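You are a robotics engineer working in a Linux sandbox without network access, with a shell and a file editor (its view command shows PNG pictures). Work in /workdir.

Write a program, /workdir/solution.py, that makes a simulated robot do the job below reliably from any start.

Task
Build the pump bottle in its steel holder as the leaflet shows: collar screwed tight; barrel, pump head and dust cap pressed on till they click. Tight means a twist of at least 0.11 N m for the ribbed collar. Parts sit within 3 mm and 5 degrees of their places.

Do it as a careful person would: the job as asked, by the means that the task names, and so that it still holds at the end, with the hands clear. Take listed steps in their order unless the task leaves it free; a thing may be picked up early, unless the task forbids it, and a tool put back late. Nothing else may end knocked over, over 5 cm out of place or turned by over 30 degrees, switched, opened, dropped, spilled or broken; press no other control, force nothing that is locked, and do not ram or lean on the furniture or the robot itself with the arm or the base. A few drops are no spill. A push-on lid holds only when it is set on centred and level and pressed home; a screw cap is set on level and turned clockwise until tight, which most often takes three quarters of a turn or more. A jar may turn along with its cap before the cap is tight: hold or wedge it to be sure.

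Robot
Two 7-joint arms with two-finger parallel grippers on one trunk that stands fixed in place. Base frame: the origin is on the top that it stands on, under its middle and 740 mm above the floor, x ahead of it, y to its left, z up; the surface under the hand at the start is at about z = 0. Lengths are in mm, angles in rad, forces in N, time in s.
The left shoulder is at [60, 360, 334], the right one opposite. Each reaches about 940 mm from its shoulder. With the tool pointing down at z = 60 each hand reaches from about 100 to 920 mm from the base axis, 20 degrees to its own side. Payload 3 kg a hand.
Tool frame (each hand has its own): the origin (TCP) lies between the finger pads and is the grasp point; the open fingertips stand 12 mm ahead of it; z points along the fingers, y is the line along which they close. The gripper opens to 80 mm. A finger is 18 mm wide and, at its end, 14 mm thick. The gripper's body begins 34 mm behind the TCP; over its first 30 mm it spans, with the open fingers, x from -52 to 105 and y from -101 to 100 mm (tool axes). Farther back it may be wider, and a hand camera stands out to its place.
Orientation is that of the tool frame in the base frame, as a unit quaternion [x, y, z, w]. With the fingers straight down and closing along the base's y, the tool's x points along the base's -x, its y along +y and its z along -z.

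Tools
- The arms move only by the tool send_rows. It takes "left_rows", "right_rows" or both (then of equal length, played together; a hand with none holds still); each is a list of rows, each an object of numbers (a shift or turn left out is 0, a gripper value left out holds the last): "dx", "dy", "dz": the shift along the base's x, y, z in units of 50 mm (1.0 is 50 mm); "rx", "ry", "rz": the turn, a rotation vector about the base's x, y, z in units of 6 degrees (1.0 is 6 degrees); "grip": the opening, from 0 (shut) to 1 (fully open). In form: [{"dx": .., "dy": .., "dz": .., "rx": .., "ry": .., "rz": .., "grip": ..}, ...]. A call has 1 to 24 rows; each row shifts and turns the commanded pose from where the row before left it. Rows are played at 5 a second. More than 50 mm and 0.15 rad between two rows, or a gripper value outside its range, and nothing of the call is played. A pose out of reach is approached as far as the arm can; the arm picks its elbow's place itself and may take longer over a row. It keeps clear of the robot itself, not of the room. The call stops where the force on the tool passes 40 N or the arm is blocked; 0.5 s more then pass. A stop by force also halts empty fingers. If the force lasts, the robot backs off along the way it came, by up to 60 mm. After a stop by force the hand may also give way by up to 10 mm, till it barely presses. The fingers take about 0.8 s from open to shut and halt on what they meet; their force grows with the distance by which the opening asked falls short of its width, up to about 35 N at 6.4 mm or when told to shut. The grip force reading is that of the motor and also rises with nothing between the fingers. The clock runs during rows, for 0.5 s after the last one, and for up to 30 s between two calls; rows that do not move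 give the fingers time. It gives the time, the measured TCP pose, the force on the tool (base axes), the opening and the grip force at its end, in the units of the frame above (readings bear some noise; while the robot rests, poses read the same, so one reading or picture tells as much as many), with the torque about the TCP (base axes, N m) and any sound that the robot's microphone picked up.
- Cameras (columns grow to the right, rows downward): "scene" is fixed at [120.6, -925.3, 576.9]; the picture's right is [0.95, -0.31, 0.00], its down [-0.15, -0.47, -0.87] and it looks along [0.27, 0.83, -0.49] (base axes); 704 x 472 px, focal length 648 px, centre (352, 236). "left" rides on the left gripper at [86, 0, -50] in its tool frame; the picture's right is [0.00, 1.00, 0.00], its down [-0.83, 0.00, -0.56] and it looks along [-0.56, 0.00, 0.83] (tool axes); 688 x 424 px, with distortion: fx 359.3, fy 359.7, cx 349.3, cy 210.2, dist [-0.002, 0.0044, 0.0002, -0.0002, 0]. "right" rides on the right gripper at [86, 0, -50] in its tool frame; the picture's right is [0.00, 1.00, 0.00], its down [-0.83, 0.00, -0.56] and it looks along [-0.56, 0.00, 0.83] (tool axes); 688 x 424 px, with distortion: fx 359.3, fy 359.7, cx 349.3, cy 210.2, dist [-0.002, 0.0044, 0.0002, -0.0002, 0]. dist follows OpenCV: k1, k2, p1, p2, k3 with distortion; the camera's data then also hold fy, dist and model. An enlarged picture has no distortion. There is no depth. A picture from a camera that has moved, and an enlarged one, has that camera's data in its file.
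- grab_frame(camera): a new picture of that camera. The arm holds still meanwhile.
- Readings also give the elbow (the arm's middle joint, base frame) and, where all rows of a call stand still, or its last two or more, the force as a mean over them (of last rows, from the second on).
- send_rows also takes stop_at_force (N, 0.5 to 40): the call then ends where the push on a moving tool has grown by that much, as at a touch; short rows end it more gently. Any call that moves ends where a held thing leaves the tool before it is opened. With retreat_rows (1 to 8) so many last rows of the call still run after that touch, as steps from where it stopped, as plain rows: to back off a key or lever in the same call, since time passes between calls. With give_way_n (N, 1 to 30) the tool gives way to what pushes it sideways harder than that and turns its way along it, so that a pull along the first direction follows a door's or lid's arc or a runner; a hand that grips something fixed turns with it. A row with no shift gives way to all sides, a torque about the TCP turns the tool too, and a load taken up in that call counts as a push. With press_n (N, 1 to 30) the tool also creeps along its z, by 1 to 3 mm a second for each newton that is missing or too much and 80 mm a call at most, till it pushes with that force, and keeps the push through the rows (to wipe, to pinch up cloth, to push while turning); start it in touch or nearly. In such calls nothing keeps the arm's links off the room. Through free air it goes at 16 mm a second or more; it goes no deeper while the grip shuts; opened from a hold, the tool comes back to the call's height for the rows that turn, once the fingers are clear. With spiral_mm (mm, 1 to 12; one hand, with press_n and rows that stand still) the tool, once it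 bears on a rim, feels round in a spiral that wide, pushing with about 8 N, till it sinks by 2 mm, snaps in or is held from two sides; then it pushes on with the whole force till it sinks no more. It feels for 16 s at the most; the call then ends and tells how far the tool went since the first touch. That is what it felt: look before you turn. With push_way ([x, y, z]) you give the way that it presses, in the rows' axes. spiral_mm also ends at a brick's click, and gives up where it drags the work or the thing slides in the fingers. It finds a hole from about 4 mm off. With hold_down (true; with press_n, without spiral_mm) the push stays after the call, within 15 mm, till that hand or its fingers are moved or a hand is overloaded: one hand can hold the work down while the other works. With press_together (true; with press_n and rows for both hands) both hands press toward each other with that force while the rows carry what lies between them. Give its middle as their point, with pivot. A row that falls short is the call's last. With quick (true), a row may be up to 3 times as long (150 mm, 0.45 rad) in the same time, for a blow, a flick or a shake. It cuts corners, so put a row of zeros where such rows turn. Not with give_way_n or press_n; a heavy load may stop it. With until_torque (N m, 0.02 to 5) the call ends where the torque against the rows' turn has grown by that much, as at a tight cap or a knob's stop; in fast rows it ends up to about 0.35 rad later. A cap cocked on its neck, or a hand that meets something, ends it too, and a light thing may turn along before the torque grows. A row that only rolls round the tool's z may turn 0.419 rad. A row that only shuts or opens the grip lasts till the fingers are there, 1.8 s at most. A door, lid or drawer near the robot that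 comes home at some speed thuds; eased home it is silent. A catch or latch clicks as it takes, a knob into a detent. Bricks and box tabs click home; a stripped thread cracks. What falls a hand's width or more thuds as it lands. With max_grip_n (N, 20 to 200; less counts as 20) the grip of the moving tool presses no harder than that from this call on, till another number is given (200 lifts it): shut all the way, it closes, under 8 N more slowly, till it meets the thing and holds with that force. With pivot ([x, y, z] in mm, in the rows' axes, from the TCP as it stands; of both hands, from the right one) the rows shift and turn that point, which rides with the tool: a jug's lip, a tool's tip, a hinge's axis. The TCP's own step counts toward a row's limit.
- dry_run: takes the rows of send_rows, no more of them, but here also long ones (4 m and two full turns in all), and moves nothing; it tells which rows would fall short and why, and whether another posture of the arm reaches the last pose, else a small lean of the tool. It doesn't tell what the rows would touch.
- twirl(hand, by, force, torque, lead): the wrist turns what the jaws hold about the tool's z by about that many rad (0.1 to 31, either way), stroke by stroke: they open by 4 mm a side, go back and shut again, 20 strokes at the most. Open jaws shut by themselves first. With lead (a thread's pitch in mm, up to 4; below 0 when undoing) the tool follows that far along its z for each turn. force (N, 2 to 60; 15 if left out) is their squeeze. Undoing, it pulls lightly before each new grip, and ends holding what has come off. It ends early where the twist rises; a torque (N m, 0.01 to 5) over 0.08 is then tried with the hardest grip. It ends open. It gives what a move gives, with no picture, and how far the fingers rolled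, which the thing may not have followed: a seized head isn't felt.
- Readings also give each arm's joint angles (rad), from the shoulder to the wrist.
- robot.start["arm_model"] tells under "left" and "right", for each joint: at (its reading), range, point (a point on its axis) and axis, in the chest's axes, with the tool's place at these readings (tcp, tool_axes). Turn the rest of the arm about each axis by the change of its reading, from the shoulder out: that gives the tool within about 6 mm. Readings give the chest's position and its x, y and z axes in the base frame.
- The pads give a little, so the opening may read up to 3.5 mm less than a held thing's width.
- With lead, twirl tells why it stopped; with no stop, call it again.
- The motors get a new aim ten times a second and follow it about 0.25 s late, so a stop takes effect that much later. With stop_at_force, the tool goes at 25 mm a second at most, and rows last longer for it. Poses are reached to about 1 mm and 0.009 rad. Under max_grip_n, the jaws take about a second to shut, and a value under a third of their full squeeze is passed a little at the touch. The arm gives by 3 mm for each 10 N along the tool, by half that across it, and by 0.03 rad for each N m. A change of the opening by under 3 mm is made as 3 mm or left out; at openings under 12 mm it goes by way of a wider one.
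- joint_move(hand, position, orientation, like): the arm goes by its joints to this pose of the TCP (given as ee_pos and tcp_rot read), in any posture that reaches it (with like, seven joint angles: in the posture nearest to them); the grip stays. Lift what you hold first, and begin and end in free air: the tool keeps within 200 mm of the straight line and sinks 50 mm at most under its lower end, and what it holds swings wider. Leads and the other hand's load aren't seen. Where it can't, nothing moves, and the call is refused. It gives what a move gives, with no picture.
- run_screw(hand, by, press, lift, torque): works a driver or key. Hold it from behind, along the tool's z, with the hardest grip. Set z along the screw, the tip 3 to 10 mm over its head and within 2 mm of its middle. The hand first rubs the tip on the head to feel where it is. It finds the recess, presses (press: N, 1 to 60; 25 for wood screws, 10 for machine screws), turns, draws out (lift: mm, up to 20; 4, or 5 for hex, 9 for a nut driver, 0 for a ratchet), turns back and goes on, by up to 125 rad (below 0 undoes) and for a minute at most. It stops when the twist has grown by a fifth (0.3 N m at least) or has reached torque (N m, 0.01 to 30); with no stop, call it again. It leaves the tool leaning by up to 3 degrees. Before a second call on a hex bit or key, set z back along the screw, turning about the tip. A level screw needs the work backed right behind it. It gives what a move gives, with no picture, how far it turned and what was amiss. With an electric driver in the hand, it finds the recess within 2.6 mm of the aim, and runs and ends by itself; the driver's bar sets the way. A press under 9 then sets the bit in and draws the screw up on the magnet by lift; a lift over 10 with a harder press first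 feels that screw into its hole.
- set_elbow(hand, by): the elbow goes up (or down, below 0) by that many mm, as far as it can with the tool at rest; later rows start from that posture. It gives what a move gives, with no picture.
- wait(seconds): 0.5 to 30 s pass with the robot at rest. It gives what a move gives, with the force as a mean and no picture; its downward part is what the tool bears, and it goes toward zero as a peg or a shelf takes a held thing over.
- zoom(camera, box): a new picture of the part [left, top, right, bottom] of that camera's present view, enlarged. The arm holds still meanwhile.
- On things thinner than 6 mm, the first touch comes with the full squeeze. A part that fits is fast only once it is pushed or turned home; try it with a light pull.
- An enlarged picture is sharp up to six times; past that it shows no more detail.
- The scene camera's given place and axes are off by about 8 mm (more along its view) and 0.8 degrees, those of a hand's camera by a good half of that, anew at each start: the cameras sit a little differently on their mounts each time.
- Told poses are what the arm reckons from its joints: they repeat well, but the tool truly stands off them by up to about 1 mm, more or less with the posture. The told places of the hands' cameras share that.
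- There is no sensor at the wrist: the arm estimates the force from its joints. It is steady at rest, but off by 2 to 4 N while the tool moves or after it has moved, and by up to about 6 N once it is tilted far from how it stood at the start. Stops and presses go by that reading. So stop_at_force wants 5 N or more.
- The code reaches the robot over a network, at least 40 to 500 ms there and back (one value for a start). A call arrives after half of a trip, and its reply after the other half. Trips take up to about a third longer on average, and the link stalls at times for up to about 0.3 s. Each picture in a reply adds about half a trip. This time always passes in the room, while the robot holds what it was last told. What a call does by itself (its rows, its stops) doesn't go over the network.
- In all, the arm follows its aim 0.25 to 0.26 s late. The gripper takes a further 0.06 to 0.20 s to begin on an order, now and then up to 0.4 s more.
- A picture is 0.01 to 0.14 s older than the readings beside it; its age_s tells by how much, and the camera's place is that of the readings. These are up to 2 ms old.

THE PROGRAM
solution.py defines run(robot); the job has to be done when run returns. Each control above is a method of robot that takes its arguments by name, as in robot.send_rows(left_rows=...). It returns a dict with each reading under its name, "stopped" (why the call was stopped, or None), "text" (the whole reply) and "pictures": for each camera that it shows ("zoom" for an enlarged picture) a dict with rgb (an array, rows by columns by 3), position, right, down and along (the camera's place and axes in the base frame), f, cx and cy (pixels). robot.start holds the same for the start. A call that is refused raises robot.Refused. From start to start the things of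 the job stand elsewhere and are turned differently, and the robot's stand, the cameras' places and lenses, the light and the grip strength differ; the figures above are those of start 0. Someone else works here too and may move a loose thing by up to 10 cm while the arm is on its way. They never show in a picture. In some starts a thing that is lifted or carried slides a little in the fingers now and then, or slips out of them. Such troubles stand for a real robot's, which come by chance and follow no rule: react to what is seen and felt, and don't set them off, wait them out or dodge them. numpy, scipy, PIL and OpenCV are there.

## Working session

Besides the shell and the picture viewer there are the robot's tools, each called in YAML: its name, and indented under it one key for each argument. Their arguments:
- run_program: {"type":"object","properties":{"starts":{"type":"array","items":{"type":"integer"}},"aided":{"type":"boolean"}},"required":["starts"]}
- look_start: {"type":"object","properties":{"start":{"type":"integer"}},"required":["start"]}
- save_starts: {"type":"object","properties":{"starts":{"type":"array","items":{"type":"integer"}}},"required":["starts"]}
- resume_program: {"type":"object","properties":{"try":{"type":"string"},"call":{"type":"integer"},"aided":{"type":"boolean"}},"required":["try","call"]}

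Start 0 reads:
clock: 0.0
left_ee_pos: [556.2, -62.5, 349.9]
left_tcp_rot: [0.0, 1.0, 0.0, 0.0]
left_force: [0.0, 0.0, 0.0]
left_torque: [0.0, 0.0, 0.0]
left_opening: 79.9
left_grip_force: 0.0
left_joint angles: [0.646, 0.311, 0.07, 1.607, -0.023, 1.223, 0.721]
left_elbow: [195.7, 250.0, 610.0]
right_ee_pos: [394.6, -428.9, 348.7]
right_tcp_rot: [0.0, 1.0, 0.0, 0.0]
right_force: [0.0, 0.0, 0.0]
right_torque: [0.0, 0.0, 0.0]
right_opening: 79.9
right_grip_force: 0.1
right_joint angles: [-0.195, -0.67, -0.007, 2.651, -0.005, 1.162, -0.199]
right_elbow: [-69.0, -335.0, 633.0]
chest position: [0.1, -0.1, 334.1]
chest axes: [[1.0, 0.0004, 0.0], [-0.0004, 1.0, 0.0], [0.0, 0.0, 1.0]]
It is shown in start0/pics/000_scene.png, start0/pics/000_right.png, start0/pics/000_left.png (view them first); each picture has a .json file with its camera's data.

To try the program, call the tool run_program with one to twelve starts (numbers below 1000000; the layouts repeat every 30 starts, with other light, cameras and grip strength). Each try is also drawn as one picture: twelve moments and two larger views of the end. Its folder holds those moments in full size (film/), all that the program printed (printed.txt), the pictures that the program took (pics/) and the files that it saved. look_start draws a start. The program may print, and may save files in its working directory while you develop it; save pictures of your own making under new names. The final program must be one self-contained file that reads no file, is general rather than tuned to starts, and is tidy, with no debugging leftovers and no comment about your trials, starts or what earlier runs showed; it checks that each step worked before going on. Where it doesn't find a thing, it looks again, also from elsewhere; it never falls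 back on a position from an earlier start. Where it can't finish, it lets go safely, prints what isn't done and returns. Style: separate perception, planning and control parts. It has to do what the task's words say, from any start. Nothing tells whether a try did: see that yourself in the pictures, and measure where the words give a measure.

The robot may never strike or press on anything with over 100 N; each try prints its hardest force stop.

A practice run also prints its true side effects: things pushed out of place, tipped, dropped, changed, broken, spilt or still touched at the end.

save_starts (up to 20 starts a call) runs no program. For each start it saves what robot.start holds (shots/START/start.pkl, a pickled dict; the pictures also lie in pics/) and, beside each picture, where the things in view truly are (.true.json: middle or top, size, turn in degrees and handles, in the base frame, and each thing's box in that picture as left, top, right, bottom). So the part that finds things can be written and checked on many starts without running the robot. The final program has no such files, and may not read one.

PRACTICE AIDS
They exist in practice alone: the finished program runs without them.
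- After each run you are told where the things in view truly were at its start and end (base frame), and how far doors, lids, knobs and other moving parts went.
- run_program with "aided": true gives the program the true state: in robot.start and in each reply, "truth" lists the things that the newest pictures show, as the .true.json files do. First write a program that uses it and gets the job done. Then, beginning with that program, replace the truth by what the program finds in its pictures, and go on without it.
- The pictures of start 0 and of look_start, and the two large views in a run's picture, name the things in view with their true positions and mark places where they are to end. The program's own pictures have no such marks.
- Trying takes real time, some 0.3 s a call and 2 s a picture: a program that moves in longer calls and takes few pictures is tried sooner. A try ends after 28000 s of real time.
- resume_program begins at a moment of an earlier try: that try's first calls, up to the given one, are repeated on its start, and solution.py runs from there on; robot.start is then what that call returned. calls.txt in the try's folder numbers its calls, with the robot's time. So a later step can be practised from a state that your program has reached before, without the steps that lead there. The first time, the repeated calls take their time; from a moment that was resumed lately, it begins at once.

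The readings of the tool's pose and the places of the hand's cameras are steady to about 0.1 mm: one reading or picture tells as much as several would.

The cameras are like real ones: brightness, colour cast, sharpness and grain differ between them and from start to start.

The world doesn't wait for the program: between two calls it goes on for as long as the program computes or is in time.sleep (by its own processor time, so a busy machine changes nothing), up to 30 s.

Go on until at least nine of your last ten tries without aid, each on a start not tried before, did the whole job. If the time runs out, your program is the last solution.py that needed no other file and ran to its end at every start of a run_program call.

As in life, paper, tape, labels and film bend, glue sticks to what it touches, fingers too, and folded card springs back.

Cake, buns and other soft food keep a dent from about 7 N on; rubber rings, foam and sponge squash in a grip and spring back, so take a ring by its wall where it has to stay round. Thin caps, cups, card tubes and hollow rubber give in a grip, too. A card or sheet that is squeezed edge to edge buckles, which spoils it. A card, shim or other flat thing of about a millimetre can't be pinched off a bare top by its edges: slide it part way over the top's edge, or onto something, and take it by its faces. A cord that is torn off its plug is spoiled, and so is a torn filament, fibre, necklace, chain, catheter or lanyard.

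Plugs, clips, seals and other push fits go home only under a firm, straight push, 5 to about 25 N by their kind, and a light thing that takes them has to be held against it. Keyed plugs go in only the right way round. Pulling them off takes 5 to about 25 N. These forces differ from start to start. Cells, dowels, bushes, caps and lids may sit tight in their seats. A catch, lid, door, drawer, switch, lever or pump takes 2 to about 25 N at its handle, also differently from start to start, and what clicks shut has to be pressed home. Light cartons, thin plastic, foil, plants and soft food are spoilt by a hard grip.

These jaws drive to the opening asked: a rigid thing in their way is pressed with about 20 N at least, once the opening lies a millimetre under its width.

```bash
cd /workdir; ls -laR . | head -50; cat start0/pics/*.json; nproc; python3 -V; python3 -c "import cv2, numpy, scipy; print(cv2.__version__, numpy.__version__, scipy.__version__)"
```

```text
.:
total 16
drwxr-xr-x  4 agent agent 4096 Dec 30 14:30 .
drwxr-xr-x 22 root  root  4096 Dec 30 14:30 ..
drwxr-xr-x  2 agent agent 4096 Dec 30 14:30 pics
drwxr-xr-x  3 agent agent 4096 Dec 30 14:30 start0

./pics:
total 8
drwxr-xr-x 2 agent agent 4096 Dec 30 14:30 .
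drwxr-xr-x 4 agent agent 4096 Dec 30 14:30 ..

./start0:
total 12
drwxr-xr-x 3 agent agent 4096 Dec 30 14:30 .
drwxr-xr-x 4 agent agent 4096 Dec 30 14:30 ..
drwxr-xr-x 2 agent agent 4096 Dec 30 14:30 pics

./start0/pics:
total 1332
drwxr-xr-x 2 agent agent   4096 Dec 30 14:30 .
drwxr-xr-x 3 agent agent   4096 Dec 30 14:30 ..
-rw-r--r-- 1 agent agent    271 Jan  1  1970 000_left.json
-rw-r--r-- 1 agent agent 424872 Jan  1  1970 000_left.png
-rw-r--r-- 1 agent agent    270 Jan  1  1970 000_right.json
-rw-r--r-- 1 agent agent 437936 Jan  1  1970 000_right.png
-rw-r--r-- 1 agent agent    192 Jan  1  1970 000_scene.json
-rw-r--r-- 1 agent agent 475213 Jan  1  1970 000_scene.png
{"position": [470.4, -63.0, 399.6], "right": [0.0002, 1.0, -0.0012], "down": [0.8274, 0.0005, 0.5615], "along": [0.5615, -0.0011, -0.8274], "f": 359.3, "cx": 349.3, "cy": 210.2, "fy": 359.7, "dist": [-0.002, 0.0044, 0.0002, -0.0002, 0], "model": "radial", "age_s": 0.024}{"position": [308.6, -429.6, 400.2], "right": [0.0004, 1.0, -0.001], "down": [0.8274, 0.0002, 0.5616], "along": [0.5616, -0.001, -0.8274], "f": 359.3, "cx": 349.3, "cy": 210.2, "fy": 359.7, "dist": [-0.002, 0.0044, 0.0002, -0.0002, 0], "model": "radial", "age_s": 0.049}{"position": [120.6, -925.3, 576.9], "right": [0.95, -0.3123, 0.0], "down": [-0.1543, -0.4693, -0.8694], "along": [0.2715, 0.826, -0.494], "f": 648.4, "cx": 352.0, "cy": 236.0, "age_s": 0.024}2
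Python 3.13.15
4.12.0 2.3.5 1.16.1
```

View /workdir/start0/pics/000_scene.png

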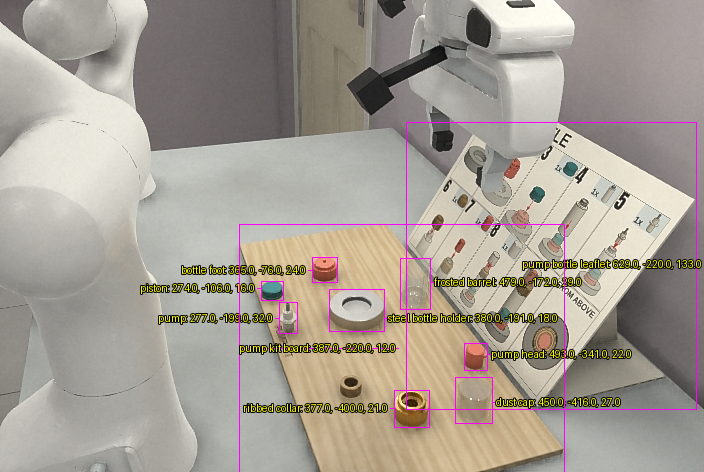

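View /workdir/start0/pics/000_right.png

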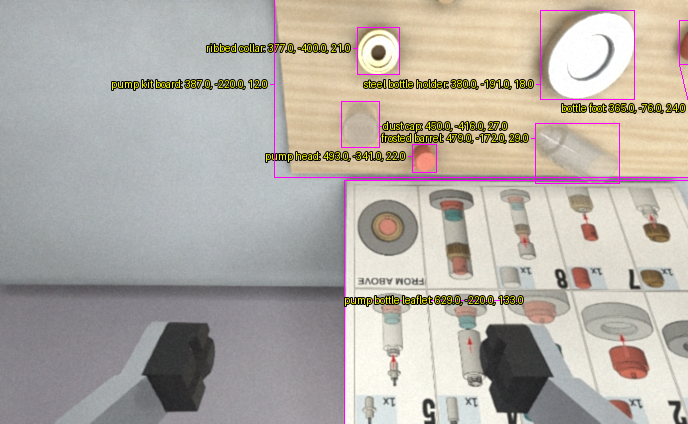

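View /workdir/start0/pics/000_left.png

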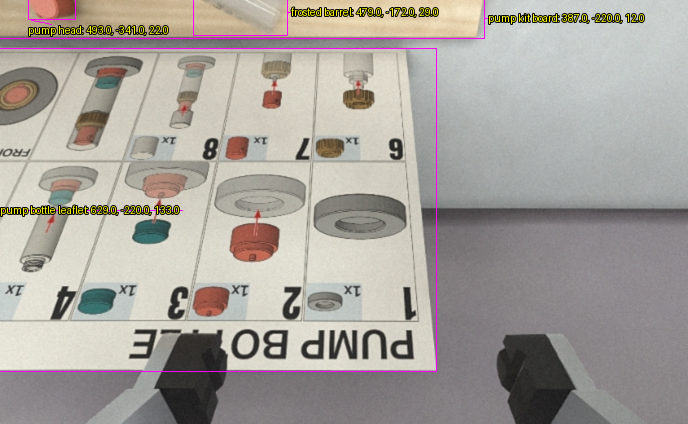

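save_starts:
  starts: [0,1,2,3,4,5,6,7,8,9,10,11,12,13,14,15,16,17,18,19]

```text
shots/0: start.pkl, pics/000_scene.true.json, pics/000_right.true.json, pics/000_left.true.json
shots/1: start.pkl, pics/000_scene.true.json, pics/000_right.true.json, pics/000_left.true.json
shots/2: start.pkl, pics/000_scene.true.json, pics/000_right.true.json, pics/000_left.true.json
shots/3: start.pkl, pics/000_scene.true.json, pics/000_right.true.json, pics/000_left.true.json
shots/4: start.pkl, pics/000_scene.true.json, pics/000_right.true.json, pics/000_left.true.json
shots/5: start.pkl, pics/000_scene.true.json, pics/000_right.true.json, pics/000_left.true.json
shots/6: start.pkl, pics/000_scene.true.json, pics/000_right.true.json, pics/000_left.true.json
shots/7: start.pkl, pics/000_scene.true.json, pics/000_right.true.json, pics/000_left.true.json
shots/8: start.pkl, pics/000_scene.true.json, pics/000_right.true.json, pics/000_left.true.json
shots/9: start.pkl, pics/000_scene.true.json, pics/000_right.true.json, pics/000_left.true.json
shots/10: start.pkl, pics/000_scene.true.json, pics/000_right.true.json, pics/000_left.true.json
shots/11: start.pkl, pics/000_scene.true.json, pics/000_right.true.json, pics/000_left.true.json
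shots/12: start.pkl, pics/000_scene.true.json, pics/000_right.true.json, pics/000_left.true.json
shots/13: start.pkl, pics/000_scene.true.json, pics/000_right.true.json, pics/000_left.true.json
shots/14: start.pkl, pics/000_scene.true.json, pics/000_right.true.json, pics/000_left.true.json
shots/15: start.pkl, pics/000_scene.true.json, pics/000_right.true.json, pics/000_left.true.json
shots/16: start.pkl, pics/000_scene.true.json, pics/000_right.true.json, pics/000_left.true.json
shots/17: start.pkl, pics/000_scene.true.json, pics/000_right.true.json, pics/000_left.true.json
shots/18: start.pkl, pics/000_scene.true.json, pics/000_right.true.json, pics/000_left.true.json
shots/19: start.pkl, pics/000_scene.true.json, pics/000_right.true.json, pics/000_left.true.json
```

look_start:
  start: 1

```text
clock: 0.0
left_ee_pos: [478.4, -80.8, 359.1]
left_tcp_rot: [0.0, 1.0, 0.0, 0.0]
left_force: [0.0, 0.0, 0.0]
left_torque: [0.0, 0.0, 0.0]
left_opening: 80.0
left_grip_force: 0.1
left_joint angles: [0.136, 0.215, 0.733, 1.787, -0.152, 1.199, 0.915]
left_elbow: [178.0, 288.0, 629.8]
right_ee_pos: [399.4, -472.4, 340.7]
right_tcp_rot: [0.001, 1.0, -0.001, 0.001]
right_force: [0.0, 0.0, 0.0]
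right_torque: [0.0, 0.0, 0.0]
right_opening: 80.0
right_grip_force: 0.1
right_joint angles: [-0.319, -0.607, -0.002, 2.628, -0.002, 1.119, -0.318]
right_elbow: [-47.0, -324.9, 641.0]
chest position: [-0.0, 0.1, 334.0]
chest axes: [[1.0, 0.0004, 0.0], [-0.0004, 1.0, 0.0], [0.0, 0.0, 1.0]]
pictures: runs/002_start1/pics/000_scene.png, runs/002_start1/pics/000_right.png, runs/002_start1/pics/000_left.png
```

```bash
cd /workdir; cat shots/0/pics/000_scene.true.json; echo; python3 -c "
import pickle
d=pickle.load(open('shots/0/start.pkl','rb'))
for k,v in d.items():
    if k=='pictures':
        for c,p in v.items(): print(c,{a:(b if a!='rgb' else b.shape) for a,b in p.items()})
    else: print(k,repr(v))
"
```

```text
{"time_s": 0.0, "things": [{"name": "steel bottle holder", "centre": [380.0, -191.0, 18.0], "size": [80.0, 80.0, 18.0], "yaw": 132.0, "tilt": 0, "foot_top_z": [9.0, 27.0], "box": [329, 289, 384, 331]}, {"name": "bottle foot", "centre": [365.0, -76.0, 24.0], "size": [40.0, 40.0, 29.0], "yaw": -77.0, "tilt": 0, "foot_top_z": [9.0, 38.0], "box": [312, 257, 337, 282]}, {"name": "piston", "centre": [274.0, -106.0, 16.0], "size": [32.0, 32.0, 14.0], "yaw": -143.0, "tilt": 0, "foot_top_z": [9.0, 24.0], "box": [261, 281, 283, 300]}, {"name": "pump", "centre": [277.0, -199.0, 32.0], "size": [24.0, 24.0, 46.0], "yaw": 29.0, "tilt": 0, "foot_top_z": [9.0, 55.0], "box": [279, 302, 297, 333]}, {"name": "frosted barrel", "centre": [479.0, -172.0, 29.0], "size": [40.0, 40.0, 90.0], "yaw": -118.0, "tilt": 90, "foot_top_z": [9.0, 49.0], "box": [400, 258, 430, 309]}, {"name": "ribbed collar", "centre": [377.0, -400.0, 21.0], "size": [40.0, 40.0, 24.0], "yaw": 16.0, "tilt": 0, "foot_top_z": [9.0, 33.0], "box": [394, 390, 429, 427]}, {"name": "pump head", "centre": [493.0, -341.0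, 22.0], "size": [24.0, 27.0, 26.0], "yaw": 38.0, "tilt": 0, "foot_top_z": [9.0, 35.0], "box": [464, 343, 487, 370]}, {"name": "dust cap", "centre": [450.0, -416.0, 27.0], "size": [40.0, 40.0, 36.0], "yaw": 78.0, "tilt": 0, "foot_top_z": [9.0, 45.0], "box": [455, 377, 492, 423]}, {"name": "pump bottle leaflet", "centre": [629.0, -220.0, 133.0], "size": [420.0, 193.0, 265.0], "yaw": -90.0, "tilt": 0, "foot_top_z": [0.0, 265.0], "box": [406, 122, 696, 409]}, {"name": "pump kit board", "centre": [387.0, -220.0, 12.0], "size": [560.0, 270.0, 23.0], "yaw": -90.0, "tilt": 0, "foot_top_z": [0.0, 23.0], "box": [239, 224, 564, 472]}]}
stopped None
text 'clock: 0.0\nleft_ee_pos: [556.2, -62.5, 349.9]\nleft_tcp_rot: [0.0, 1.0, 0.0, 0.0]\nleft_force: [0.0, 0.0, 0.0]\nleft_torque: [0.0, 0.0, 0.0]\nleft_opening: 79.9\nleft_grip_force: 0.0\nleft_joint angles: [0.646, 0.311, 0.07, 1.607, -0.023, 1.223, 0.721]\nleft_elbow: [195.7, 250.0, 610.0]\nright_ee_pos: [394.6, -428.9, 348.7]\nright_tcp_rot: [0.0, 1.0, 0.0, 0.0]\nright_force: [0.0, 0.0, 0.0]\nright_torque: [0.0, 0.0, 0.0]\nright_opening: 79.9\nright_grip_force: 0.1\nright_joint angles: [-0.195, -0.67, -0.007, 2.651, -0.005, 1.162, -0.199]\nright_elbow: [-69.0, -335.0, 633.0]\nchest position: [0.1, -0.1, 334.1]\nchest axes: [[1.0, 0.0004, 0.0], [-0.0004, 1.0, 0.0], [0.0, 0.0, 1.0]]'
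clock 0.0
left_ee_pos [556.2, -62.5, 349.9]
left_tcp_rot [0.0, 1.0, 0.0, 0.0]
left_force [0.0, 0.0, 0.0]
left_torque [0.0, 0.0, 0.0]
left_opening 79.9
left_grip_force 0.0
left_joint angles [0.646, 0.311, 0.07, 1.607, -0.023, 1.223, 0.721]
left_elbow [195.7, 250.0, 610.0]
right_ee_pos [394.6, -428.9, 348.7]
right_tcp_rot [0.0, 1.0, 0.0, 0.0]
right_force [0.0, 0.0, 0.0]
right_torque [0.0, 0.0, 0.0]
right_opening 79.9
right_grip_force 0.1
right_joint angles [-0.195, -0.67, -0.007, 2.651, -0.005, 1.162, -0.199]
right_elbow [-69.0, -335.0, 633.0]
chest position [0.1, -0.1, 334.1]
chest axes [[1.0, 0.0004, 0.0], [-0.0004, 1.0, 0.0], [0.0, 0.0, 1.0]]
scene {'position': array([ 120.6, -925.3,  576.9]), 'right': array([ 0.95  , -0.3123,  0.    ]), 'down': array([-0.1543, -0.4693, -0.8694]), 'along': array([ 0.2715,  0.826 , -0.494 ]), 'f': 648.4, 'cx': 352.0, 'cy': 236.0, 'age_s': 0.024, 'rgb': (472, 704, 3)}
right {'position': array([ 308.6, -429.6,  400.2]), 'right': array([ 4.e-04,  1.e+00, -1.e-03]), 'down': array([8.274e-01, 2.000e-04, 5.616e-01]), 'along': array([ 0.5616, -0.001 , -0.8274]), 'f': 359.3, 'cx': 349.3, 'cy': 210.2, 'fy': 359.7, 'dist': array([-0.002 ,  0.0044,  0.0002, -0.0002,  0.    ]), 'model': 'radial', 'age_s': 0.049, 'rgb': (424, 688, 3)}
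left {'position': array([470.4, -63. , 399.6]), 'right': array([ 2.0e-04,  1.0e+00, -1.2e-03]), 'down': array([8.274e-01, 5.000e-04, 5.615e-01]), 'along': array([ 0.5615, -0.0011, -0.8274]), 'f': 359.3, 'cx': 349.3, 'cy': 210.2, 'fy': 359.7, 'dist': array([-0.002 ,  0.0044,  0.0002, -0.0002,  0.    ]), 'model': 'radial', 'age_s': 0.024, 'rgb': (424, 688, 3)}
arm_model {'left': {'at': [0.64507, 0.30997, 0.07034, 1.60815, -0.02286, 1.22435, 0.72012], 'range': [[-2.86234, 2.86234], [-1.72788, 1.72788], [-2.86234, 2.86234], [0.10472, 3.03687], [-2.86234, 2.86234], [-0.57596, 3.12414], [-3.64774, 2.07694]], 'point': [[60.0, 360.0, 0.0], [60.0, 360.0, 0.0], [137.0, 302.0, 301.0], [196.1, 250.3, 275.9], [490.0, -4.9, 223.0], [490.0, -4.9, 223.0], [556.2, -62.9, 116.0]], 'axis': [[0.0, 0.0, -1.0], [0.6013, 0.799, 0.0], [-0.2437, 0.1834, -0.9523], [0.6533, 0.7568, -0.0215], [-0.7072, 0.6201, 0.3397], [0.6594, 0.7518, 0.0001], [0.0, -0.0002, 1.0]], 'slides': [False, False, False, False, False, False, False], 'tcp': [556.2, -62.9, 16.0], 'tool_axes': [[-1.0, -0.0001, 0.0], [-0.0001, 1.0, 0.0002], [0.0, 0.0002, -1.0]]}, 'right': {'at': [-0.1953, -0.67073, -0.00698, 2.65046, -0.00471, 1.16204, -0.19914], 'range': [[-2.86234, 2.86234], [-1.72788, 1.72788], [-2.86234, 2.86234], [0.10472, 3.03687], [-2.86234, 2.86234], [-0.57596, 3.12414], [-3.64774, 2.07694]], 'point': [[60.0, -360.0, 0.0], [60.0, -360.0, 0.0], [-132.7, -321.9, 247.6], [-69.4, -335.0, 298.9], [308.1, -411.5, 221.9], [308.1, -411.5, 221.9], [394.3, -428.9, 114.8]], 'axis': [[0.0, 0.0, 1.0], [0.194, 0.981, 0.0], [-0.6098, 0.1206, 0.7833], [0.1994, 0.9799, 0.0044], [0.8995, -0.1813, -0.3976], [0.1976, 0.9803, 0.0001], [-0.0002, 0.0002, -1.0]], 'slides': [False, False, False, False, False, False, False], 'tcp': [394.3, -428.8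, 14.8], 'tool_axes': [[-1.0, -0.0002, 0.0002], [-0.0002, 1.0, 0.0002], [-0.0002, 0.0002, -1.0]]}}
```

save_starts:
  starts: [20,21,22,23,24,25,26,27,28,29]

```text
shots/20: start.pkl, pics/000_scene.true.json, pics/000_right.true.json, pics/000_left.true.json
shots/21: start.pkl, pics/000_scene.true.json, pics/000_right.true.json, pics/000_left.true.json
shots/22: start.pkl, pics/000_scene.true.json, pics/000_right.true.json, pics/000_left.true.json
shots/23: start.pkl, pics/000_scene.true.json, pics/000_right.true.json, pics/000_left.true.json
shots/24: start.pkl, pics/000_scene.true.json, pics/000_right.true.json, pics/000_left.true.json
shots/25: start.pkl, pics/000_scene.true.json, pics/000_right.true.json, pics/000_left.true.json
shots/26: start.pkl, pics/000_scene.true.json, pics/000_right.true.json, pics/000_left.true.json
shots/27: start.pkl, pics/000_scene.true.json, pics/000_right.true.json, pics/000_left.true.json
shots/28: start.pkl, pics/000_scene.true.json, pics/000_right.true.json, pics/000_left.true.json
shots/29: start.pkl, pics/000_scene.true.json, pics/000_right.true.json, pics/000_left.true.json
```

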